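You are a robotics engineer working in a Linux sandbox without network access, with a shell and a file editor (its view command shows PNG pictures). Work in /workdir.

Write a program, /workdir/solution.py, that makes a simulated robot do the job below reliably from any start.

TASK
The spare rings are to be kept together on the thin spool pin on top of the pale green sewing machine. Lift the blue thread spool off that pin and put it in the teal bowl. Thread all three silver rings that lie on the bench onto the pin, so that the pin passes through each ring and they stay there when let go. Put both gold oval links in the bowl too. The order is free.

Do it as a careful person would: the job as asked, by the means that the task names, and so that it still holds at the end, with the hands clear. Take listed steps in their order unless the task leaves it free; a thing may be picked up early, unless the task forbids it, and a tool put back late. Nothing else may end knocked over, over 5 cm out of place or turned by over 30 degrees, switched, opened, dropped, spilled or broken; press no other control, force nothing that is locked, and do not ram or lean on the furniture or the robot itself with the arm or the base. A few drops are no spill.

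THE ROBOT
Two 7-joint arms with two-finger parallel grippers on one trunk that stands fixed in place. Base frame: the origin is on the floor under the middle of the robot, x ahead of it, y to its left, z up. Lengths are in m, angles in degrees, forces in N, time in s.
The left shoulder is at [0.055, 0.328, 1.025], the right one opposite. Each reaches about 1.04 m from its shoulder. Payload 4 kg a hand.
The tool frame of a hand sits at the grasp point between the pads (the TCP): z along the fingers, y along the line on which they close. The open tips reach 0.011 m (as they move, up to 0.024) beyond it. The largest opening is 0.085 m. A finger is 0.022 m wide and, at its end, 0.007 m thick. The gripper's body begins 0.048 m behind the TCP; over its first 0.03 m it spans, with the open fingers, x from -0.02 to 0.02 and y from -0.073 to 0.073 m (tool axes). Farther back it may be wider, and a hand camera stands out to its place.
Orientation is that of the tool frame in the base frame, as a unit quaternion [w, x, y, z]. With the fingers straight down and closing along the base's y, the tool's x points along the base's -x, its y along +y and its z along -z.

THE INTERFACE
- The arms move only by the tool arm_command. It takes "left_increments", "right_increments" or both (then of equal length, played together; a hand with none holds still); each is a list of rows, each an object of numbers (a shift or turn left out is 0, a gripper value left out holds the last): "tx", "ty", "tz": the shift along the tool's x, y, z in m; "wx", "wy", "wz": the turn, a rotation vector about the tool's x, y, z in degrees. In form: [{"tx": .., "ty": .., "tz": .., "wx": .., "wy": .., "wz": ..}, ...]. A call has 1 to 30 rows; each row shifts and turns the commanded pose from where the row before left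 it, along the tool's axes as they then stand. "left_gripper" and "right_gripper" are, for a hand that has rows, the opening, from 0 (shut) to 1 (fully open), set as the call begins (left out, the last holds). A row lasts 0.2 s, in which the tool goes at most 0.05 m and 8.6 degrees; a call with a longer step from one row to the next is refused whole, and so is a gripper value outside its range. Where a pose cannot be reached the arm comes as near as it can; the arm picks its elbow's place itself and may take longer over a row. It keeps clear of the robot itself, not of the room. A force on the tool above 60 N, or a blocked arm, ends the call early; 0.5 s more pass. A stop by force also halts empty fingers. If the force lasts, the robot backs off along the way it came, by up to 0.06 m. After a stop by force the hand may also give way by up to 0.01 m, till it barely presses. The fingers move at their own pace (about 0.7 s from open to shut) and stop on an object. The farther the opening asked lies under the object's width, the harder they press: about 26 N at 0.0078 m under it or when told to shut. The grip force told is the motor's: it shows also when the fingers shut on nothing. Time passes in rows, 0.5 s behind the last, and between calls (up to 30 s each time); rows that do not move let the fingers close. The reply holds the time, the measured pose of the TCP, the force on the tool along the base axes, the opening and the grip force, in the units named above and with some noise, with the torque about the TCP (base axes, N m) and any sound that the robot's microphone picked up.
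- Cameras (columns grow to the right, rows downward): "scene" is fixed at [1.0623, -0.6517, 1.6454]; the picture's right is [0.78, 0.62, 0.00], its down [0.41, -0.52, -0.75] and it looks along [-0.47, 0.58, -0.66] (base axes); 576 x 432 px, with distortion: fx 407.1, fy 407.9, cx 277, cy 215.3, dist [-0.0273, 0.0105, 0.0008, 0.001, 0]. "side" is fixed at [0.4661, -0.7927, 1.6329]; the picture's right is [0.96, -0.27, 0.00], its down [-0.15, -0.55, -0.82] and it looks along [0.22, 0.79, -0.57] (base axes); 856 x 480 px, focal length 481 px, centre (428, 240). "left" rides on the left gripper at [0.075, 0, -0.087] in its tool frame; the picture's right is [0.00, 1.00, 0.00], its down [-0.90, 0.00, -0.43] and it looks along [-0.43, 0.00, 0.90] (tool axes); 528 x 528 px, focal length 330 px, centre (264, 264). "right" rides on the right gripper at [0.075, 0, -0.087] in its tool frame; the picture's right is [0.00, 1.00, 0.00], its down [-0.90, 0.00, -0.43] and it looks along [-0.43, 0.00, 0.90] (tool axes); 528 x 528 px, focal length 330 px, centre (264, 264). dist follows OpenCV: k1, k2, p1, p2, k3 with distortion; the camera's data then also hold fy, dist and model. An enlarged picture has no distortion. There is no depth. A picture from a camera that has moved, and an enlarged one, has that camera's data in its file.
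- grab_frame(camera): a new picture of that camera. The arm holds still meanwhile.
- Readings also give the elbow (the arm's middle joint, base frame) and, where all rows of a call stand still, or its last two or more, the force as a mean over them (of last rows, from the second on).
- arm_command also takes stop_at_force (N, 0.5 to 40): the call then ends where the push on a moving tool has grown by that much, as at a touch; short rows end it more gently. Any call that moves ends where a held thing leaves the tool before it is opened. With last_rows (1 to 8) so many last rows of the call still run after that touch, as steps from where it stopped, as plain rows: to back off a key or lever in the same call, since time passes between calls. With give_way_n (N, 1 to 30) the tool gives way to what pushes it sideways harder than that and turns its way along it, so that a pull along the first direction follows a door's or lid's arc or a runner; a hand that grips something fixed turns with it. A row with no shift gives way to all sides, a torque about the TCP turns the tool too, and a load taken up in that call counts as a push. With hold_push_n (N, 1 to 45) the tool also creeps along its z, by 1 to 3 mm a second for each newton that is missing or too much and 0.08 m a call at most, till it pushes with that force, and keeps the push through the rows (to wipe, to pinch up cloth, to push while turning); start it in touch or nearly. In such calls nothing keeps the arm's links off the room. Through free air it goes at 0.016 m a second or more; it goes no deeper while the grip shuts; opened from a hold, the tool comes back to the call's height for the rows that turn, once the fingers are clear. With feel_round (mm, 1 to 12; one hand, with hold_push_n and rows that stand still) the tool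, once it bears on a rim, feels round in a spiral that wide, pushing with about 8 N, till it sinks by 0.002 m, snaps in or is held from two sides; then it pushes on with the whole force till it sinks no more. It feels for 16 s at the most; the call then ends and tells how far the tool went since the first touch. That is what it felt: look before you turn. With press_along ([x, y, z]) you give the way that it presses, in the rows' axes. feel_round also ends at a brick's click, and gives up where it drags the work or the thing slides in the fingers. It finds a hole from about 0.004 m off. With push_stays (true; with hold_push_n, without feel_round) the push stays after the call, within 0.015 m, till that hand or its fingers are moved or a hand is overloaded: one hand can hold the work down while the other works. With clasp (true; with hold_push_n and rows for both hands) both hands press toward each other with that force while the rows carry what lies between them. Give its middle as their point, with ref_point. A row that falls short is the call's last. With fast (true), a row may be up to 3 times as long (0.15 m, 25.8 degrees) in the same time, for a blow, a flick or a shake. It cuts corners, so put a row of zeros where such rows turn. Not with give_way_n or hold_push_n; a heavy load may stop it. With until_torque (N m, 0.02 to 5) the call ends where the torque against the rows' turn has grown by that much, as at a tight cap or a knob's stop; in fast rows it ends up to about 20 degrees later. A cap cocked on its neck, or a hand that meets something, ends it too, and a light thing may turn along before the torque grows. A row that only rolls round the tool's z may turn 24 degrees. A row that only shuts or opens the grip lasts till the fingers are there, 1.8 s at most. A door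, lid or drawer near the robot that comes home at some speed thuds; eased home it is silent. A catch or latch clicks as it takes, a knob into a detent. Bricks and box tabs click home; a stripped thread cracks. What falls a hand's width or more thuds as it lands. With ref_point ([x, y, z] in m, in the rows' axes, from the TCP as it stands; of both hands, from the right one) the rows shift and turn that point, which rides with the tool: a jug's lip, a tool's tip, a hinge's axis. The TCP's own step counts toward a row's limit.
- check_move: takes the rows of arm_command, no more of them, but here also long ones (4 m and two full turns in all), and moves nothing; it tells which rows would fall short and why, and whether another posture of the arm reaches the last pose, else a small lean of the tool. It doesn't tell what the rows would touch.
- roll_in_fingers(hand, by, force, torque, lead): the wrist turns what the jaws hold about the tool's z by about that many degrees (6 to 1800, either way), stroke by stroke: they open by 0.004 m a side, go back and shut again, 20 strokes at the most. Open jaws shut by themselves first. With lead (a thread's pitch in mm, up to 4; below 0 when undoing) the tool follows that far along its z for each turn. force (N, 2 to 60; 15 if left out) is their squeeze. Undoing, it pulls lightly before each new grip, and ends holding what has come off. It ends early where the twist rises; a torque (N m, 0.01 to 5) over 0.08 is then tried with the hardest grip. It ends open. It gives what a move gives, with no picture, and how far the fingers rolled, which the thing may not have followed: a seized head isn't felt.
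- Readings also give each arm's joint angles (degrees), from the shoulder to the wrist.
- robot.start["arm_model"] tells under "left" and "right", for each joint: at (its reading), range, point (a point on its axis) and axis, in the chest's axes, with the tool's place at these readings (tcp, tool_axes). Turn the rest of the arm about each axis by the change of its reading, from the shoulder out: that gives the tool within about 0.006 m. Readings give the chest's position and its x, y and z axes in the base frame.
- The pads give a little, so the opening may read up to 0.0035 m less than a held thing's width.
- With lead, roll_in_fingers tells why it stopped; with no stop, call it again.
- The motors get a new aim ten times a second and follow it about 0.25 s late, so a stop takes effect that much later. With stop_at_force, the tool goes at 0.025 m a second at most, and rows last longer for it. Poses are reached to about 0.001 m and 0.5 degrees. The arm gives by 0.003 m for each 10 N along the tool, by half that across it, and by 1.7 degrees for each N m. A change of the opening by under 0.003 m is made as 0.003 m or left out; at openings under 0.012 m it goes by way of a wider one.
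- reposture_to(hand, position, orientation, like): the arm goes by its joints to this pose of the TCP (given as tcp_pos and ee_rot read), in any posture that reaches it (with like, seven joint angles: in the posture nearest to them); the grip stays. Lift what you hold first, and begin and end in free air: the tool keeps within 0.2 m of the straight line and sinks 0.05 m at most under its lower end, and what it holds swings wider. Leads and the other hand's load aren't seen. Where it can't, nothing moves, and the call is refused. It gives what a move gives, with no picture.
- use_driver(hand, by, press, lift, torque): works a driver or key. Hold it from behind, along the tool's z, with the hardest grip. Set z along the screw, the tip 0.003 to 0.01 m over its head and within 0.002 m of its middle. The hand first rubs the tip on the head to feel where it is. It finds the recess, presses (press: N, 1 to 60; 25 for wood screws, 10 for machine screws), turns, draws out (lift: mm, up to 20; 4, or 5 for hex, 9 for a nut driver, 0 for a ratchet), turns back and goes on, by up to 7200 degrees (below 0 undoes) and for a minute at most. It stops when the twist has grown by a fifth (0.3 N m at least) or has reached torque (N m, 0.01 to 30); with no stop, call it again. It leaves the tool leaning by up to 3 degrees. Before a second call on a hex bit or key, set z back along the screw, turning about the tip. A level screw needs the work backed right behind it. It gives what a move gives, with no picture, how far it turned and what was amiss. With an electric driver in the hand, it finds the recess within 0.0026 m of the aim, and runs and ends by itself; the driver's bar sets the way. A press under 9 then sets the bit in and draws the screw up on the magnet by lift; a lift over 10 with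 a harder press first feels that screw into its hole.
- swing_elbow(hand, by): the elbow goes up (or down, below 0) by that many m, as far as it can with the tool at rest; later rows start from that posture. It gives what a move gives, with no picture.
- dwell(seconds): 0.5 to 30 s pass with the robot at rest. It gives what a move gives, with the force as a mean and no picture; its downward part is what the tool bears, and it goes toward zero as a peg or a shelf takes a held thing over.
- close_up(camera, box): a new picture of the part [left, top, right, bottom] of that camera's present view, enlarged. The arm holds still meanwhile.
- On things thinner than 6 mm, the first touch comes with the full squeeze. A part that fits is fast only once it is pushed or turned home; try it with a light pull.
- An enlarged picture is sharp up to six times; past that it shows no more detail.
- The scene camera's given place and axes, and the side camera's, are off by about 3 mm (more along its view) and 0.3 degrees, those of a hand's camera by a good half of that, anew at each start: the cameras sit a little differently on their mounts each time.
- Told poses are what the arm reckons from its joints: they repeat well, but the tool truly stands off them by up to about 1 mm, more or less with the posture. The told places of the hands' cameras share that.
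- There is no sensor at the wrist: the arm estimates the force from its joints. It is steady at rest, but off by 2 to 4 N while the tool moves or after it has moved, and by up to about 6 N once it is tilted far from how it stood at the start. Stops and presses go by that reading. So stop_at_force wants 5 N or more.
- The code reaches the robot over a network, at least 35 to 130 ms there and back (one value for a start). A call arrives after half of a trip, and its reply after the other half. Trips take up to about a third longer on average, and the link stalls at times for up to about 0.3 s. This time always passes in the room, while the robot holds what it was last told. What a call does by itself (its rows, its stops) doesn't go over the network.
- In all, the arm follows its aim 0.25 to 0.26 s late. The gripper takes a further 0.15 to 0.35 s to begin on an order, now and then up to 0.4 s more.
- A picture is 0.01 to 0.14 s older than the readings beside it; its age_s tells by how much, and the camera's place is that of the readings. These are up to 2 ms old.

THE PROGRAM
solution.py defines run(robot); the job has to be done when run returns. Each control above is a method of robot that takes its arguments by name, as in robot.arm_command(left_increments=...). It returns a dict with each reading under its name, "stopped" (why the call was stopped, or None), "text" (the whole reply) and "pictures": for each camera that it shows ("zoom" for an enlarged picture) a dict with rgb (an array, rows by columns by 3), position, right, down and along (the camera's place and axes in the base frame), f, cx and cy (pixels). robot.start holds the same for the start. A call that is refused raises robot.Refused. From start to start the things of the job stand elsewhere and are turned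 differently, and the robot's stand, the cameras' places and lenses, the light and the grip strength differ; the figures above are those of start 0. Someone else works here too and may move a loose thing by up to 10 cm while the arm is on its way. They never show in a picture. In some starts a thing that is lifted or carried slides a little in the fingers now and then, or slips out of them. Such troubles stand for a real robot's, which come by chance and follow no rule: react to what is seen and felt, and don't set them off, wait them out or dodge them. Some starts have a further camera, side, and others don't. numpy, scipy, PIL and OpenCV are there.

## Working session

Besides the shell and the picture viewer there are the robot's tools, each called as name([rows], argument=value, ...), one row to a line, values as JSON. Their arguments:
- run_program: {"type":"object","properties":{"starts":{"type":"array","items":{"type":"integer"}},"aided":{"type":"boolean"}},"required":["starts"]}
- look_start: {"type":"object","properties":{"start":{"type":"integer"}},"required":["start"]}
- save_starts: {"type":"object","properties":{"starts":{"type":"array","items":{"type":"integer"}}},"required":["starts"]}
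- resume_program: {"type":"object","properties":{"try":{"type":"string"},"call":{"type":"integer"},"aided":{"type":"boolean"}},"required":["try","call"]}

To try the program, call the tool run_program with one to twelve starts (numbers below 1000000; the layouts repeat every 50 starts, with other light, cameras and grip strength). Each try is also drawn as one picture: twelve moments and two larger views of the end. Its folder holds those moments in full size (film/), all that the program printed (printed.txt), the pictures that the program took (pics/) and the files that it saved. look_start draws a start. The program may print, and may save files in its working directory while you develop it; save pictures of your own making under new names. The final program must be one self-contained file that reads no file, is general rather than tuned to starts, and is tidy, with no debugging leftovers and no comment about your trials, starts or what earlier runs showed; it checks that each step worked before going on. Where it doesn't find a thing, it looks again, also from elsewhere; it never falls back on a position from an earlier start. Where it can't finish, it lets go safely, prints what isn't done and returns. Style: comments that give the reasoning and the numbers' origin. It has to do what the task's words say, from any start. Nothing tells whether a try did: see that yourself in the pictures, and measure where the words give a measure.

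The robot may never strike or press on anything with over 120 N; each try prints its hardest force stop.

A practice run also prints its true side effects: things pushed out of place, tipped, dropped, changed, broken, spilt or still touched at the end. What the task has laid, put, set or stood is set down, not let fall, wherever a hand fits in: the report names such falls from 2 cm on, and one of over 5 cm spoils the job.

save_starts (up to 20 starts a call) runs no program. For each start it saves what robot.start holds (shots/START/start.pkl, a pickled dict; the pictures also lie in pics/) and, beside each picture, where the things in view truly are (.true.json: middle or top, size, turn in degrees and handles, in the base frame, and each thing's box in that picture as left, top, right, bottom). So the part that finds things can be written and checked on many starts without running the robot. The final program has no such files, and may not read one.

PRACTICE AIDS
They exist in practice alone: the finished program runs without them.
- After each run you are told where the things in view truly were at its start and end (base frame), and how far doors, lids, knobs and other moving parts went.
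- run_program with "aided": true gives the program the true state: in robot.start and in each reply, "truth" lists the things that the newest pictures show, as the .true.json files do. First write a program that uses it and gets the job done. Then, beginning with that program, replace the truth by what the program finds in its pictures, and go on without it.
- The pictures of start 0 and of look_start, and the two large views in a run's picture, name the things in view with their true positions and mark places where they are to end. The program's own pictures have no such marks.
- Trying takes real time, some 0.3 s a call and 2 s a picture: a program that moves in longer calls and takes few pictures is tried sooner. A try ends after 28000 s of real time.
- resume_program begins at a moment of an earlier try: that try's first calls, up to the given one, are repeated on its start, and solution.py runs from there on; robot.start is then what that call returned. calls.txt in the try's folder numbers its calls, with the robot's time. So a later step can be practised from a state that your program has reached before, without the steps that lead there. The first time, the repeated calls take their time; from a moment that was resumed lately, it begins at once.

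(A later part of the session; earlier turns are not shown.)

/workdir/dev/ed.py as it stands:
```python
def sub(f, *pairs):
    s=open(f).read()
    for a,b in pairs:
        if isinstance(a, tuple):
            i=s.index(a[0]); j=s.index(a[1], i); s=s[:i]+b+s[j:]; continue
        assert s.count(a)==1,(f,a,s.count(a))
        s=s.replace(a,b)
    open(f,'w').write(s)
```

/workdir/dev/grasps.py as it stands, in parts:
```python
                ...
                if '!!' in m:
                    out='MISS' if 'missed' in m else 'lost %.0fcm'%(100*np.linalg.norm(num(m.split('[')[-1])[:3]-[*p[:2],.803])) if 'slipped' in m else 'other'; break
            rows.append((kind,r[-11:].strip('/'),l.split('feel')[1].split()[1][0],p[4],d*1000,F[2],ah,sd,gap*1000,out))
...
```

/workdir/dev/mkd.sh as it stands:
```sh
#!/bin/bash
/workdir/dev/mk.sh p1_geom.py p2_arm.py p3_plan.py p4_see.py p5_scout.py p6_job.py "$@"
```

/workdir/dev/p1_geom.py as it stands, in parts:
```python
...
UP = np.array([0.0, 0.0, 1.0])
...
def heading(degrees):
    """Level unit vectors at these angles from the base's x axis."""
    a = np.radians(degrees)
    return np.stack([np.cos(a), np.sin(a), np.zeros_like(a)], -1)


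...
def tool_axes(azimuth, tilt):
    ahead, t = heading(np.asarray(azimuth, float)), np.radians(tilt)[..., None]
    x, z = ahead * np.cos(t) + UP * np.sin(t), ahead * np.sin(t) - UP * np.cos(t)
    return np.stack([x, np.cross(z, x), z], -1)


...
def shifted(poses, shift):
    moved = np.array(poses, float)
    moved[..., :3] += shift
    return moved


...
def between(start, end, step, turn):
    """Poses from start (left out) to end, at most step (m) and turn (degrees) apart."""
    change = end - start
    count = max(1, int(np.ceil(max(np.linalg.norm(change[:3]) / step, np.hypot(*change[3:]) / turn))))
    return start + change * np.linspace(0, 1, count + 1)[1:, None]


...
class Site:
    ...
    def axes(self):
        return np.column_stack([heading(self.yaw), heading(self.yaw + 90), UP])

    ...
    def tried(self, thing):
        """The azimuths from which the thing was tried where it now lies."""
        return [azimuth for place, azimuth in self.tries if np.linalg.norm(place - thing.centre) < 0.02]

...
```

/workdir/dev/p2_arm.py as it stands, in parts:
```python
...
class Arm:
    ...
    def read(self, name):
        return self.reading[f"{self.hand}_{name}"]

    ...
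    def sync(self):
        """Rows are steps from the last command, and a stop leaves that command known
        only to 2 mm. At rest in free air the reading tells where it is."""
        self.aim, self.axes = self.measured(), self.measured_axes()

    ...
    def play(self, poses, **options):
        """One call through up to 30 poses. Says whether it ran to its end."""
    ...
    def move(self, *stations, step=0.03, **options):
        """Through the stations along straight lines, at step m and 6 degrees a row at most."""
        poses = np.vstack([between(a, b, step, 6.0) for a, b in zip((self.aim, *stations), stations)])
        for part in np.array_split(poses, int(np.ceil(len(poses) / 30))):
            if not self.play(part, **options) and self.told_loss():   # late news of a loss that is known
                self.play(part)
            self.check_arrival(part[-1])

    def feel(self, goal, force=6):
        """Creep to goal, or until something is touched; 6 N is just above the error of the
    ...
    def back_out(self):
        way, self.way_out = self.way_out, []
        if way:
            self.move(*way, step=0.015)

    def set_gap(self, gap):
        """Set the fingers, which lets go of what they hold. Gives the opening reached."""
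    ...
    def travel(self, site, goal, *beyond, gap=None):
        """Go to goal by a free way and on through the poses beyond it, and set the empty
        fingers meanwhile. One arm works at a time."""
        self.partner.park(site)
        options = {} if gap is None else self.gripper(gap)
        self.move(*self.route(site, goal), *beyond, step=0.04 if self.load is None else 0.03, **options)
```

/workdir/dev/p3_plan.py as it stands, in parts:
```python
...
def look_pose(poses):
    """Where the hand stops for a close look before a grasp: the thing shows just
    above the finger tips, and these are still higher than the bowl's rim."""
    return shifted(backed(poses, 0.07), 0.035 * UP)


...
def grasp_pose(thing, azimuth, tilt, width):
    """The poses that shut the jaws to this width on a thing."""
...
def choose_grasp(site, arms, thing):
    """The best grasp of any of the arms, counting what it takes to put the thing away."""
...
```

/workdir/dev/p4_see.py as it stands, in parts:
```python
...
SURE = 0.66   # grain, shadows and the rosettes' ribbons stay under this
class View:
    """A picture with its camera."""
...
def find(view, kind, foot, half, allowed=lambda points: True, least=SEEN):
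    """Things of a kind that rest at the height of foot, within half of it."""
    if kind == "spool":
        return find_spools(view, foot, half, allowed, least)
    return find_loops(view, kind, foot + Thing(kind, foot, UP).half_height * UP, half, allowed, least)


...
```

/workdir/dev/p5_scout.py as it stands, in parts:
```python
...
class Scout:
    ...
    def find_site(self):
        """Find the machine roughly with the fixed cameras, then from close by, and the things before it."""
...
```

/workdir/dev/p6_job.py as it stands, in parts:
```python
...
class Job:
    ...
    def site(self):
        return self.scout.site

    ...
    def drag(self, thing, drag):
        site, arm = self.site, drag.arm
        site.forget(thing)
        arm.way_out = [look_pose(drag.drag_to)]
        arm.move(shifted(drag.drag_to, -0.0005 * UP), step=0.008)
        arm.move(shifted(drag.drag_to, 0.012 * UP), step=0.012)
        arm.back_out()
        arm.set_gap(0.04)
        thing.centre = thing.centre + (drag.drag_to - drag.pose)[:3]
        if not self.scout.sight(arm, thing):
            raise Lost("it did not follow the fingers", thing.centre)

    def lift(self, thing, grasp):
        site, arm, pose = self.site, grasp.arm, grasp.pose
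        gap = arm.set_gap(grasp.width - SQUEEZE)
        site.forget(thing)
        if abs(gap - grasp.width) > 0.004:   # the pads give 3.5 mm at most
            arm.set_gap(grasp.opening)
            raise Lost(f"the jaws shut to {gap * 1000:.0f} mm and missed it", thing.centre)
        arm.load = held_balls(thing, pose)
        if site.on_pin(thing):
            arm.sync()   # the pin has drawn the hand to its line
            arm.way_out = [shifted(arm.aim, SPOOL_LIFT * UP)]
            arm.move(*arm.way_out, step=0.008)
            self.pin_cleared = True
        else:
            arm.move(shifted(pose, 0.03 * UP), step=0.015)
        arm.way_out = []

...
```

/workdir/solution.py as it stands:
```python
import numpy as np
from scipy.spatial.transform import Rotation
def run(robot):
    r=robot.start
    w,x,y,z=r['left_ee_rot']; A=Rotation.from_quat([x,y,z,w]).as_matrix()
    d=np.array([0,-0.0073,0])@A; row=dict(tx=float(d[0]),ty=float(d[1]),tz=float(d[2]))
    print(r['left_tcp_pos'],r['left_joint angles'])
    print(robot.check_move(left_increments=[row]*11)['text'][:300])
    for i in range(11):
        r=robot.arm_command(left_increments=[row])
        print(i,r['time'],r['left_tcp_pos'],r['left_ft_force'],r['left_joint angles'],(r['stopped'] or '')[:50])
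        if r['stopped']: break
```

resume_program(try="022_start28", call=23, aided=true)

```text
start 28: the program ran to its end; ended at 58 s after 12 calls; force stops 0; side effects: none; picture: runs/023_start28/film.png
truly, at the start (base frame, m): thread spool middle [0.661, 0.661, 1.092], turned -45.0 degrees; bowl middle [0.32, 0.769, 0.831], turned 133.0 degrees; harness ring middle [0.496, 0.617, 0.803], turned -138.0 degrees; spool pin top [0.661, 0.661, 1.07], turned -45.0 degrees; harness ring middle [0.556, 0.26, 0.803], turned 8.0 degrees; harness ring middle [0.739, 0.418, 0.803], turned -47.0 degrees; hook link middle [0.428, 0.723, 0.802], turned -43.0 degrees; hook link middle [0.55, 0.53, 0.802], turned -147.0 degrees; presser foot lifter middle [0.481, 0.851, 0.922], slid to 0.0003 (shut 0.0, open 0.03)
truly, at the end (base frame, m): thread spool middle [0.661, 0.661, 1.092], turned -45.0 degrees; bowl middle [0.32, 0.769, 0.831], turned 133.0 degrees; harness ring middle [0.496, 0.617, 0.803], turned -138.0 degrees; spool pin top [0.661, 0.661, 1.07], turned -45.0 degrees; harness ring middle [0.556, 0.26, 0.803], turned 8.0 degrees; harness ring middle [0.739, 0.418, 0.803], turned -47.0 degrees; hook link middle [0.42, 0.654, 0.802], turned -49.0 degrees; hook link middle [0.545, 0.472, 0.802], turned -151.0 degrees; ribbon drawer middle [0.533, 0.537, 0.684], slid to 0.0 (shut 0.0, open 0.34); sewing machine middle [0.59, 0.732, 0.955], turned -45.0 degrees; sewing machine start button middle [0.634, 0.599, 0.9], slid to -0.0 (shut 0.0, open 0.003); presser foot lifter middle [0.481, 0.851, 0.922], slid to 0.0003 (shut 0.0, open 0.03); sewing machine hand wheel middle [0.739, 0.584, 1.02], turned to -0.0 degrees (shut 0.0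, open 360.0)
truly, parts that move: presser foot lifter slides from 0 (shut) to 30 (open) mm: 0.3 at the start, 0.3 to 0.3 on the way, 0.3 at the end; sewing machine hand wheel turns from 0 (shut) to 360 (open) degrees: -0 at the start, -0 to -0 on the way, -0 at the end; sewing machine start button slides from 0 (shut) to 3 (open) mm: -0 at the start, -0 to -0 on the way, -0 at the end; ribbon drawer slides from 0 (shut) to 340 (open) mm: 0 at the start, 0 to 0 on the way, 0 at the end
[0.4244, 0.722, 0.8254] [-14.4, 38.9, 31.2, 116.3, 14.2, 3.6, -53.4]
every row is in reach
0 50.5 [0.4245, 0.7149, 0.8256] [-0.4, 1.1, 2.4] [-12.6, 38.9, 32.3, 117.2, 13.8, 3.1, -54.0] 
1 51.2 [0.4244, 0.7081, 0.8255] [-1.7, 1.8, 5.4] [-11.2, 38.8, 33.1, 117.9, 13.4, 3.0, -54.4] 
2 52.0 [0.4247, 0.7004, 0.8256] [0.3, 3.1, 4.6] [-9.7, 38.7, 33.8, 118.8, 12.9, 2.8, -54.8] 
3 52.7 [0.4244, 0.6927, 0.8253] [0.4, 1.0, 5.2] [-8.0, 38.6, 34.7, 119.5, 12.5, 2.7, -55.2] 
4 53.5 [0.4247, 0.686, 0.8256] [1.1, 2.3, 4.8] [-6.6, 38.5, 35.4, 120.2, 12.1, 2.5, -55.6] 
5 54.2 [0.4244, 0.679, 0.8257] [0.6, 2.4, 4.2] [-5.1, 38.5, 36.2, 121.0, 11.7, 2.4, -56.0] 
6 55.0 [0.4245, 0.6707, 0.8256] [-0.6, 1.1, 3.7] [-3.4, 38.4, 37.0, 121.7, 11.2, 2.4, -56.5] 
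7 55.7 [0.4246, 0.6641, 0.8256] [0.1, 1.8, 1.2] [-1.8, 38.4, 37.8, 122.4, 10.8, 2.2, -56.9] 
8 56.5 [0.425, 0.6562, 0.8256] [1.3, 1.2, 4.3] [-0.2, 38.3, 38.5, 123.0, 10.3, 2.2, -57.3] 
9 57.2 [0.4242, 0.6494, 0.8255] [1.3, 2.1, 3.9] [1.2, 38.3, 39.2, 123.7, 9.9, 2.2, -57.7] 
10 58.0 [0.4246, 0.6422, 0.8255] [-1.3, 2.6, 3.1] [2.9, 38.3, 40.0, 124.3, 9.3, 2.2, -58.2]
```

```bash
cd /workdir/dev; cat p1_geom.py > ../solution.py; cat >> ../solution.py <<'EOF'
def run(robot):
    r=robot.start
    w,x,y,z=r['left_ee_rot']; axes=Rotation.from_quat([x,y,z,w]).as_matrix()
    last=np.array([*r['left_tcp_pos'],74.735,31.96]); rows=[]
    for pose in between(last,np.array([0.424,0.642,0.8251,77.204,32.]),0.008,6):
        new=tool_axes(pose[3],pose[4])
        step=[*(pose-last)[:3]@axes,*Rotation.from_matrix(axes.T@new).as_rotvec(degrees=True)]
        rows.append(dict(zip(("tx","ty","tz","wx","wy","wz"),map(float,step)))); last,axes=pose,new
    r=robot.arm_command(left_increments=rows)
    print(len(rows),{k:v for k,v in r.items() if k.startswith('left') or k in('time','stopped')})
EOF
grep -n -i "force" ../runs/022_start28/printed.txt | head -3; ls ../runs/022_start28 ../runs/022_start28/film
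```

```text
2:link: the left arm did not get there (stopped in row 11 (left hand): the force on the tool passed its limit at 60 N (the readings are from after the stop); the commanded pose is now the measured one)
../runs/022_start28:
calls.txt
film
film.png
log.txt
pics
printed.txt
shots.json
solution.py

../runs/022_start28/film:
00_0s.png
01_23s.png
02_36s.png
03_55s.png
04_76s.png
05_90s.png
06_108s.png
07_135s.png
08_160s.png
09_204s.png
10_246s.png
11_279s.png
```

resume_program(try="022_start28", call=23, aided=true)

```text
start 28: the program ran to its end; ended at 52 s after 1 calls; force stops 0; side effects: none; picture: runs/024_start28/film.png
truly, at the start (base frame, m): thread spool middle [0.661, 0.661, 1.092], turned -45.0 degrees; bowl middle [0.32, 0.769, 0.831], turned 133.0 degrees; harness ring middle [0.496, 0.617, 0.803], turned -138.0 degrees; spool pin top [0.661, 0.661, 1.07], turned -45.0 degrees; harness ring middle [0.556, 0.26, 0.803], turned 8.0 degrees; harness ring middle [0.739, 0.418, 0.803], turned -47.0 degrees; hook link middle [0.428, 0.723, 0.802], turned -43.0 degrees; hook link middle [0.55, 0.53, 0.802], turned -147.0 degrees; presser foot lifter middle [0.481, 0.851, 0.922], slid to 0.0003 (shut 0.0, open 0.03)
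truly, at the end (base frame, m): thread spool middle [0.661, 0.661, 1.092], turned -45.0 degrees; bowl middle [0.32, 0.769, 0.831], turned 133.0 degrees; harness ring middle [0.496, 0.617, 0.803], turned -138.0 degrees; spool pin top [0.661, 0.661, 1.07], turned -45.0 degrees; harness ring middle [0.556, 0.26, 0.803], turned 8.0 degrees; harness ring middle [0.739, 0.418, 0.803], turned -47.0 degrees; hook link middle [0.42, 0.654, 0.802], turned -46.0 degrees; hook link middle [0.545, 0.472, 0.802], turned -151.0 degrees; ribbon drawer middle [0.533, 0.537, 0.684], slid to 0.0 (shut 0.0, open 0.34); sewing machine middle [0.59, 0.732, 0.955], turned -45.0 degrees; sewing machine start button middle [0.634, 0.599, 0.9], slid to -0.0 (shut 0.0, open 0.003); presser foot lifter middle [0.481, 0.851, 0.922], slid to 0.0003 (shut 0.0, open 0.03); sewing machine hand wheel middle [0.739, 0.584, 1.02], turned to -0.0 degrees (shut 0.0, open 360.0)
truly, parts that move: presser foot lifter slides from 0 (shut) to 30 (open) mm: 0.3 at the start, 0.3 to 0.3 on the way, 0.3 at the end; sewing machine start button slides from 0 (shut) to 3 (open) mm: -0 at the start, -0 to -0 on the way, -0 at the end; ribbon drawer slides from 0 (shut) to 340 (open) mm: 0 at the start, 0 to 0 on the way, 0 at the end; sewing machine hand wheel turns from 0 (shut) to 360 (open) degrees: -0 at the start, -0 to -0 on the way, -0 at the end
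11 {'stopped': None, 'time': 52.4, 'left_tcp_pos': [0.4243, 0.642, 0.8258], 'left_ee_rot': [-0.168, 0.75, 0.602, 0.217], 'left_ft_force': [-1.5, 1.3, 2.9], 'left_ft_torque': [0.25, -0.18, -0.11], 'left_finger_gap': 0.0, 'left_grip_force': 25.6, 'left_joint angles': [3.1, 38.5, 40.1, 123.5, 8.1, 3.8, -59.8], 'left_elbow': [0.325, 0.3228, 1.3522], "left joints allow a turn about the tool's z of": [300.0, -200.0]}
```

```bash
cd /workdir/dev; cat > ../solution.py <<'EOF'
def run(robot):
    print(robot.start['text'][:1100])
EOF
```

```text
(no output)
```

resume_program(try="022_start28", call=24)

```text
start 28: the program ran to its end; ended at 53 s after 0 calls; force stops 1, the hardest at 60 N; side effects: none; picture: runs/025_start28/film.png
truly, at the start (base frame, m): thread spool middle [0.661, 0.661, 1.092], turned -45.0 degrees; bowl middle [0.32, 0.769, 0.831], turned 133.0 degrees; harness ring middle [0.496, 0.617, 0.803], turned -138.0 degrees; spool pin top [0.661, 0.661, 1.07], turned -45.0 degrees; harness ring middle [0.556, 0.26, 0.803], turned 8.0 degrees; harness ring middle [0.739, 0.418, 0.803], turned -47.0 degrees; hook link middle [0.428, 0.723, 0.802], turned -43.0 degrees; hook link middle [0.55, 0.53, 0.802], turned -147.0 degrees; presser foot lifter middle [0.481, 0.851, 0.922], slid to 0.0003 (shut 0.0, open 0.03)
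truly, at the end (base frame, m): thread spool middle [0.661, 0.661, 1.092], turned -45.0 degrees; bowl middle [0.32, 0.769, 0.831], turned 133.0 degrees; harness ring middle [0.496, 0.617, 0.803], turned -138.0 degrees; spool pin top [0.661, 0.661, 1.07], turned -45.0 degrees; harness ring middle [0.556, 0.26, 0.803], turned 8.0 degrees; harness ring middle [0.739, 0.418, 0.803], turned -47.0 degrees; hook link middle [0.424, 0.648, 0.802], turned -33.0 degrees; hook link middle [0.545, 0.472, 0.802], turned -151.0 degrees; ribbon drawer middle [0.533, 0.537, 0.684], slid to 0.0 (shut 0.0, open 0.34); sewing machine middle [0.59, 0.732, 0.955], turned -45.0 degrees; sewing machine start button middle [0.634, 0.599, 0.9], slid to -0.0 (shut 0.0, open 0.003); presser foot lifter middle [0.481, 0.851, 0.922], slid to 0.0003 (shut 0.0, open 0.03); sewing machine hand wheel middle [0.739, 0.584, 1.02], turned to -0.0 degrees (shut 0.0, open 360.0)
truly, parts that move: presser foot lifter slides from 0 (shut) to 30 (open) mm: 0.3 at the start, 0.3 to 0.3 on the way, 0.3 at the end; sewing machine start button slides from 0 (shut) to 3 (open) mm: -0 at the start, -0 to -0 on the way, -0 at the end; ribbon drawer slides from 0 (shut) to 340 (open) mm: 0 at the start, 0 to 0 on the way, 0 at the end; sewing machine hand wheel turns from 0 (shut) to 360 (open) degrees: -0 at the start, -0 to -0 on the way, -0 at the end
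time: 52.8
left_tcp_pos: [0.4238, 0.642, 0.8272]
left_ee_rot: [-0.175, 0.75, 0.599, 0.218]
left_ft_force: [-0.5, 1.0, 1.1]
left_ft_torque: [-0.15, -0.15, -0.21]
left_finger_gap: 0.0094
left_grip_force: 0.1
left_joint angles: [4.4, 38.8, 41.3, 123.5, 8.2, 4.2, -60.0]
left_elbow: [0.3271, 0.317, 1.35]
right_tcp_pos: [0.4276, -0.6387, 1.2001]
right_ee_rot: [0.035, 0.934, -0.342, 0.098]
right_ft_force: [-0.5, 0.4, 0.9]
right_ft_torque: [0.04, -0.01, -0.06]
right_finger_gap: 0.085
right_grip_force: 0.1
right_joint angles: [-37.6, 15.1, 3.8, 61.7, -1.3, 91.3, 0.8]
right_elbow: [0.1439, -0.401, 1.4309]
left joints allow a turn about the tool's z of: [300.0, -200.0]
chest position: [0.0001, 0.0, 1.0247]
chest axes: [[1.0, 0.0, 0.0001], [0.0, 1.0, 0.0001], [-0.0001, -0.0001, 1.0]]
stops so far: 1, the hardest at 60 N
stopped in row 11 (left hand): the force on the tool passed its limit at 60 N (the readings are from after the stop); the commanded pose is now the measured one
```

```bash
cd /workdir/dev; python3 - <<'EOF'
import sys; sys.path.insert(0,'/workdir/dev')
from ed import sub
sub('p6_job.py',
('''        arm.way_out = [look_pose(drag.drag_to)]
        arm.move(shifted(drag.drag_to, -0.0005 * UP), step=0.008)
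        arm.move(shifted(drag.drag_to, 0.012 * UP), step=0.012)
        arm.back_out()
        arm.set_gap(0.04)
        thing.centre = thing.centre + (drag.drag_to - drag.pose)[:3]
''','''        arm.feel(shifted(drag.pose, (drag.drag_to - drag.pose)[:3] * [1, 1, 0] - 0.001 * UP), force=15)
        thing.centre = thing.centre + (arm.aim - drag.pose)[:3] * [1, 1, 0]
        arm.way_out = [shifted(arm.aim, 0.012 * UP), look_pose(arm.aim)]
        arm.back_out()
        arm.set_gap(0.04)
'''))
EOF
cat > x_grasp.py <<'EOF'

def run(robot):
    job = Job(robot); job.scout.find_site(); site = job.site
    rings = [t for t in site.things if t.kind == 'ring' and t.score > SURE]
    g, thing = min(((choose_grasp(site, job.arms, t), t) for t in rings), key=lambda x: x[0].cost if x[0] else 99)
    arm, az0 = g.arm, g.pose[3]
    arm.travel(site, look_pose(g.pose), gap=0.057)
    n = 0; home = thing.centre.copy()
    for dz in (1.5, 3.0):
      for side in (0, 3):
        res = []
        for off in (-8, -6, -4, -2, 0, 2, 4, 6):
            n += 1; az = az0 + (7.5 if n % 2 else -7.5)
            pose = grasp_pose(thing, az, 48., 0.041)
            arm.move(pose + 0.3 * (look_pose(pose) - pose))
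            r = robot.grab_frame(camera=arm.hand)
            f = find(View(r['pictures'][arm.hand], True), 'ring', thing.centre - 0.003 * UP, 0.03)
            if not f: print('gone'); return
            thing = f[0]
            e = min((thing.centre - t['centre'] for t in r['truth'] if t['name'] == 'harness ring'), key=np.linalg.norm) @ heading(az) * 1000
            pose = shifted(grasp_pose(thing, az, 48., 0.041), (off - 1.5) / 1000 * heading(az) + side / 1000 * heading(az + 90))
            arm.move(pose + 0.15 * (look_pose(pose) - pose), step=0.02); arm.sync()
            arm.feel(shifted(pose, -dz / 1000 * UP), force=12)
            gap = arm.set_gap(0.031); fz = arm.read('ft_force')[2]; out = 'MISS'
            if gap > 0.037:
                up = shifted(pose, 0.012 * UP)
                arm.play([shifted(pose, 0.006 * UP), up] + [shifted(up, [0.02, 0, 0]), shifted(up, [-0.02, 0, 0]), up] * 2)
                out = 'ok' if arm.read('finger_gap') > 0.037 and not arm.reading['stopped'] else 'LOST'
                if out == 'ok': arm.move(shifted(pose, 0.0005 * UP), step=0.006)
            arm.set_gap(0.057)
            res.append('%+d(e%+.1f):%s %.1f F%.0f' % (off, e, out, gap * 1000, fz))
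        print('dz', dz, 'side', side, ' | '.join(res))
EOF
./mkd.sh x_grasp.py
```

```text
(no output)
```

run_program(starts=[10,11], aided=true)

```text
start 10: the program ran to its end; ended at 260 s after 187 calls; force stops 0; side effects: bowl was pushed out of place; picture: runs/026_start10/film.png
truly, at the start (base frame, m): thread spool middle [0.885, -0.05, 1.092], turned -90.0 degrees; bowl middle [0.588, 0.193, 0.831], turned 127.0 degrees; harness ring middle [0.526, -0.108, 0.803], turned 131.0 degrees; spool pin top [0.885, -0.05, 1.07], turned -90.0 degrees; harness ring middle [0.528, -0.221, 0.803], turned -106.0 degrees; harness ring middle [0.556, 0.044, 0.803], turned 33.0 degrees; hook link middle [0.751, -0.013, 0.802], turned 155.0 degrees; hook link middle [0.694, 0.054, 0.802], turned -74.0 degrees
truly, at the end (base frame, m): thread spool middle [0.885, -0.05, 1.092], turned -90.0 degrees; bowl middle [0.62, 0.249, 0.831], turned 123.0 degrees; harness ring middle [0.526, -0.108, 0.803], turned 131.0 degrees; spool pin top [0.885, -0.05, 1.07], turned -90.0 degrees; harness ring middle [0.528, -0.221, 0.803], turned -106.0 degrees; harness ring middle [0.578, 0.145, 0.803], turned -128.0 degrees; hook link middle [0.751, -0.013, 0.802], turned 155.0 degrees; hook link middle [0.694, 0.054, 0.802], turned -74.0 degrees; sewing machine start button middle [0.822, -0.075, 0.9], slid to -0.0 (shut 0.0, open 0.003); presser foot lifter middle [0.892, 0.211, 0.922], slid to 0.0003 (shut 0.0, open 0.03); sewing machine middle [0.885, 0.05, 0.955], turned -90.0 degrees; sewing machine hand wheel middle [0.885, -0.159, 1.02], turned to -0.0 degrees (shut 0.0, open 360.0)
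truly, parts that move: sewing machine start button slides from 0 (shut) to 3 (open) mm: -0 at the start, -0 to -0 on the way, -0 at the end; ribbon drawer slides from 0 (shut) to 340 (open) mm: 0 at the start, 0 to 0 on the way, 0 at the end; presser foot lifter slides from 0 (shut) to 30 (open) mm: 0.3 at the start, 0.3 to 0.3 on the way, 0.3 at the end; sewing machine hand wheel turns from 0 (shut) to 360 (open) degrees: -0 at the start, -0 to -0 on the way, -0 at the end
dz 1.5 side 0 -8(e-0.1):MISS 36.3 F5 | -6(e+0.1):MISS 31.6 F-0 | -4(e+0.5):MISS 30.8 F2 | -2(e+0.6):ok 40.6 F3 | +0(e-0.0):ok 42.1 F4 | +2(e-0.0):ok 41.0 F2 | +4(e-0.0):ok 41.3 F3 | +6(e+0.2):ok 41.0 F3
dz 1.5 side 3 -8(e+0.2):MISS 31.6 F4 | -6(e+0.3):MISS 30.8 F5 | -4(e+0.8):ok 41.0 F3 | -2(e+0.1):MISS 29.3 F1 | +0(e+0.8):ok 41.3 F3 | +2(e+0.1):ok 41.3 F4 | +4(e-0.2):ok 41.3 F2 | +6(e-0.2):LOST 38.6 F5
dz 3.0 side 0 -8(e-0.5):MISS 30.8 F8 | -6(e+0.5):MISS 36.3 F7 | -4(e+0.4):MISS 31.2 F6 | -2(e+0.2):ok 41.3 F5 | +0(e-0.4):ok 41.3 F5 | +2(e-0.2):ok 41.3 F4 | +4(e-0.3):ok 41.0 F5 | +6(e+0.5):LOST 39.4 F5
gone

start 11: the program crashed; ended at 158 s after 99 calls; force stops 0; side effects: none; picture: runs/026_start11/film.png
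truly, at the start (base frame, m): thread spool middle [0.935, 0.0, 1.092], turned -90.0 degrees; bowl middle [0.715, 0.247, 0.831], turned -71.0 degrees; harness ring middle [0.812, -0.161, 0.803], turned -14.0 degrees; spool pin top [0.935, 0.0, 1.07], turned -90.0 degrees; harness ring middle [0.949, -0.246, 0.803], turned 154.0 degrees; harness ring middle [0.689, -0.094, 0.803], turned 17.0 degrees; hook link middle [0.724, 0.129, 0.802], turned 162.0 degrees; hook link middle [0.615, 0.078, 0.802], turned 101.0 degrees
truly, at the end (base frame, m): thread spool middle [0.935, 0.0, 1.092], turned -90.0 degrees; bowl middle [0.715, 0.247, 0.831], turned -71.0 degrees; harness ring middle [0.812, -0.161, 0.803], turned -14.0 degrees; spool pin top [0.935, 0.0, 1.07], turned -90.0 degrees; harness ring middle [1.03, -0.182, 0.803], turned 131.0 degrees; harness ring middle [0.689, -0.094, 0.803], turned 17.0 degrees; hook link middle [0.724, 0.129, 0.802], turned 162.0 degrees; hook link middle [0.615, 0.078, 0.802], turned 101.0 degrees; entry stamp middle [1.115, -0.2, 0.84], turned -90.0 degrees; sewing machine cord middle [1.133, -0.169, 0.841]; sewing machine hand wheel middle [0.935, -0.109, 1.02], turned to -0.0 degrees (shut 0.0, open 360.0); entry card middle [0.975, -0.37, 0.801], turned -90.0 degrees; ink pad middle [1.115, -0.34, 0.807], turned -90.0 degrees; sewing machine start button middle [0.872, -0.025, 0.9], slid to -0.0 (shut 0.0, open 0.003); sewing machine middle [0.935, 0.1, 0.955], turned -90.0 degrees; unsewn rosette middle [0.724, -0.32, 0.805], turned -90.0 degrees
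truly, parts that move: sewing machine start button slides from 0 (shut) to 3 (open) mm: -0 at the start, -0 to -0 on the way, -0 at the end; sewing machine hand wheel turns from 0 (shut) to 360 (open) degrees: -0 at the start, -0 to -0 on the way, -0 at the end; presser foot lifter slides from 0 (shut) to 30 (open) mm: 0.3 at the start, 0.3 to 0.3 on the way, 0.3 at the end; ribbon drawer slides from 0 (shut) to 340 (open) mm: 0 at the start, 0 to 0 on the way, 0 at the end
dz 1.5 side 0 -8(e-0.9):MISS 31.7 F4 | -6(e-1.3):MISS 31.7 F4 | -4(e-0.1):MISS 31.7 F4 | -2(e-1.3):MISS 31.2 F6 | +0(e+0.4):ok 41.5 F3 | +2(e-0.6):ok 40.8 F5 | +4(e-1.1):ok 41.3 F3 | +6(e-1.1):ok 40.8 F4
Traceback (most recent call last):
  File "solution.py", line 1472, in run
    arm.move(pose + 0.3 * (look_pose(pose) - pose))
    ~~~~~~~~^^^^^^^^^^^^^^^^^^^^^^^^^^^^^^^^^^^^^^^
  File "solution.py", line 466, in move
    self.check_arrival(part[-1])
    ~~~~~~~~~~~~~~~~~~^^^^^^^^^^
  File "solution.py", line 429, in check_arrival
    raise Stuck(f"the {self.hand} arm did not get there ({self.reading['stopped']})")
<run_path>.Stuck: the right arm did not get there (None)
```

```bash
cd /workdir/dev; python3 - <<'EOF'
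import sys; sys.path.insert(0,'/workdir/dev')
from ed import sub
sub('p6_job.py',
('''        if abs(gap - grasp.width) > 0.004:   # the pads give 3.5 mm at most
''','''        # The pads give 3.5 mm at most. But a ring that reads over 1 mm too narrow is
        # probably caught off its middle, from where it would spring out on the way.
        give = 0.0012 if thing.kind == "ring" and len(site.tried(thing)) < 3 else 0.004
        if not -give < gap - grasp.width < 0.004:
'''),
('''mm and missed it"''','''mm and do not have it"'''))
EOF
sed -i "s/'missed' in m/'do not have' in m or 'missed' in m/" grasps.py; ./mkd.sh x_log.py
```

```text
(no output)
```

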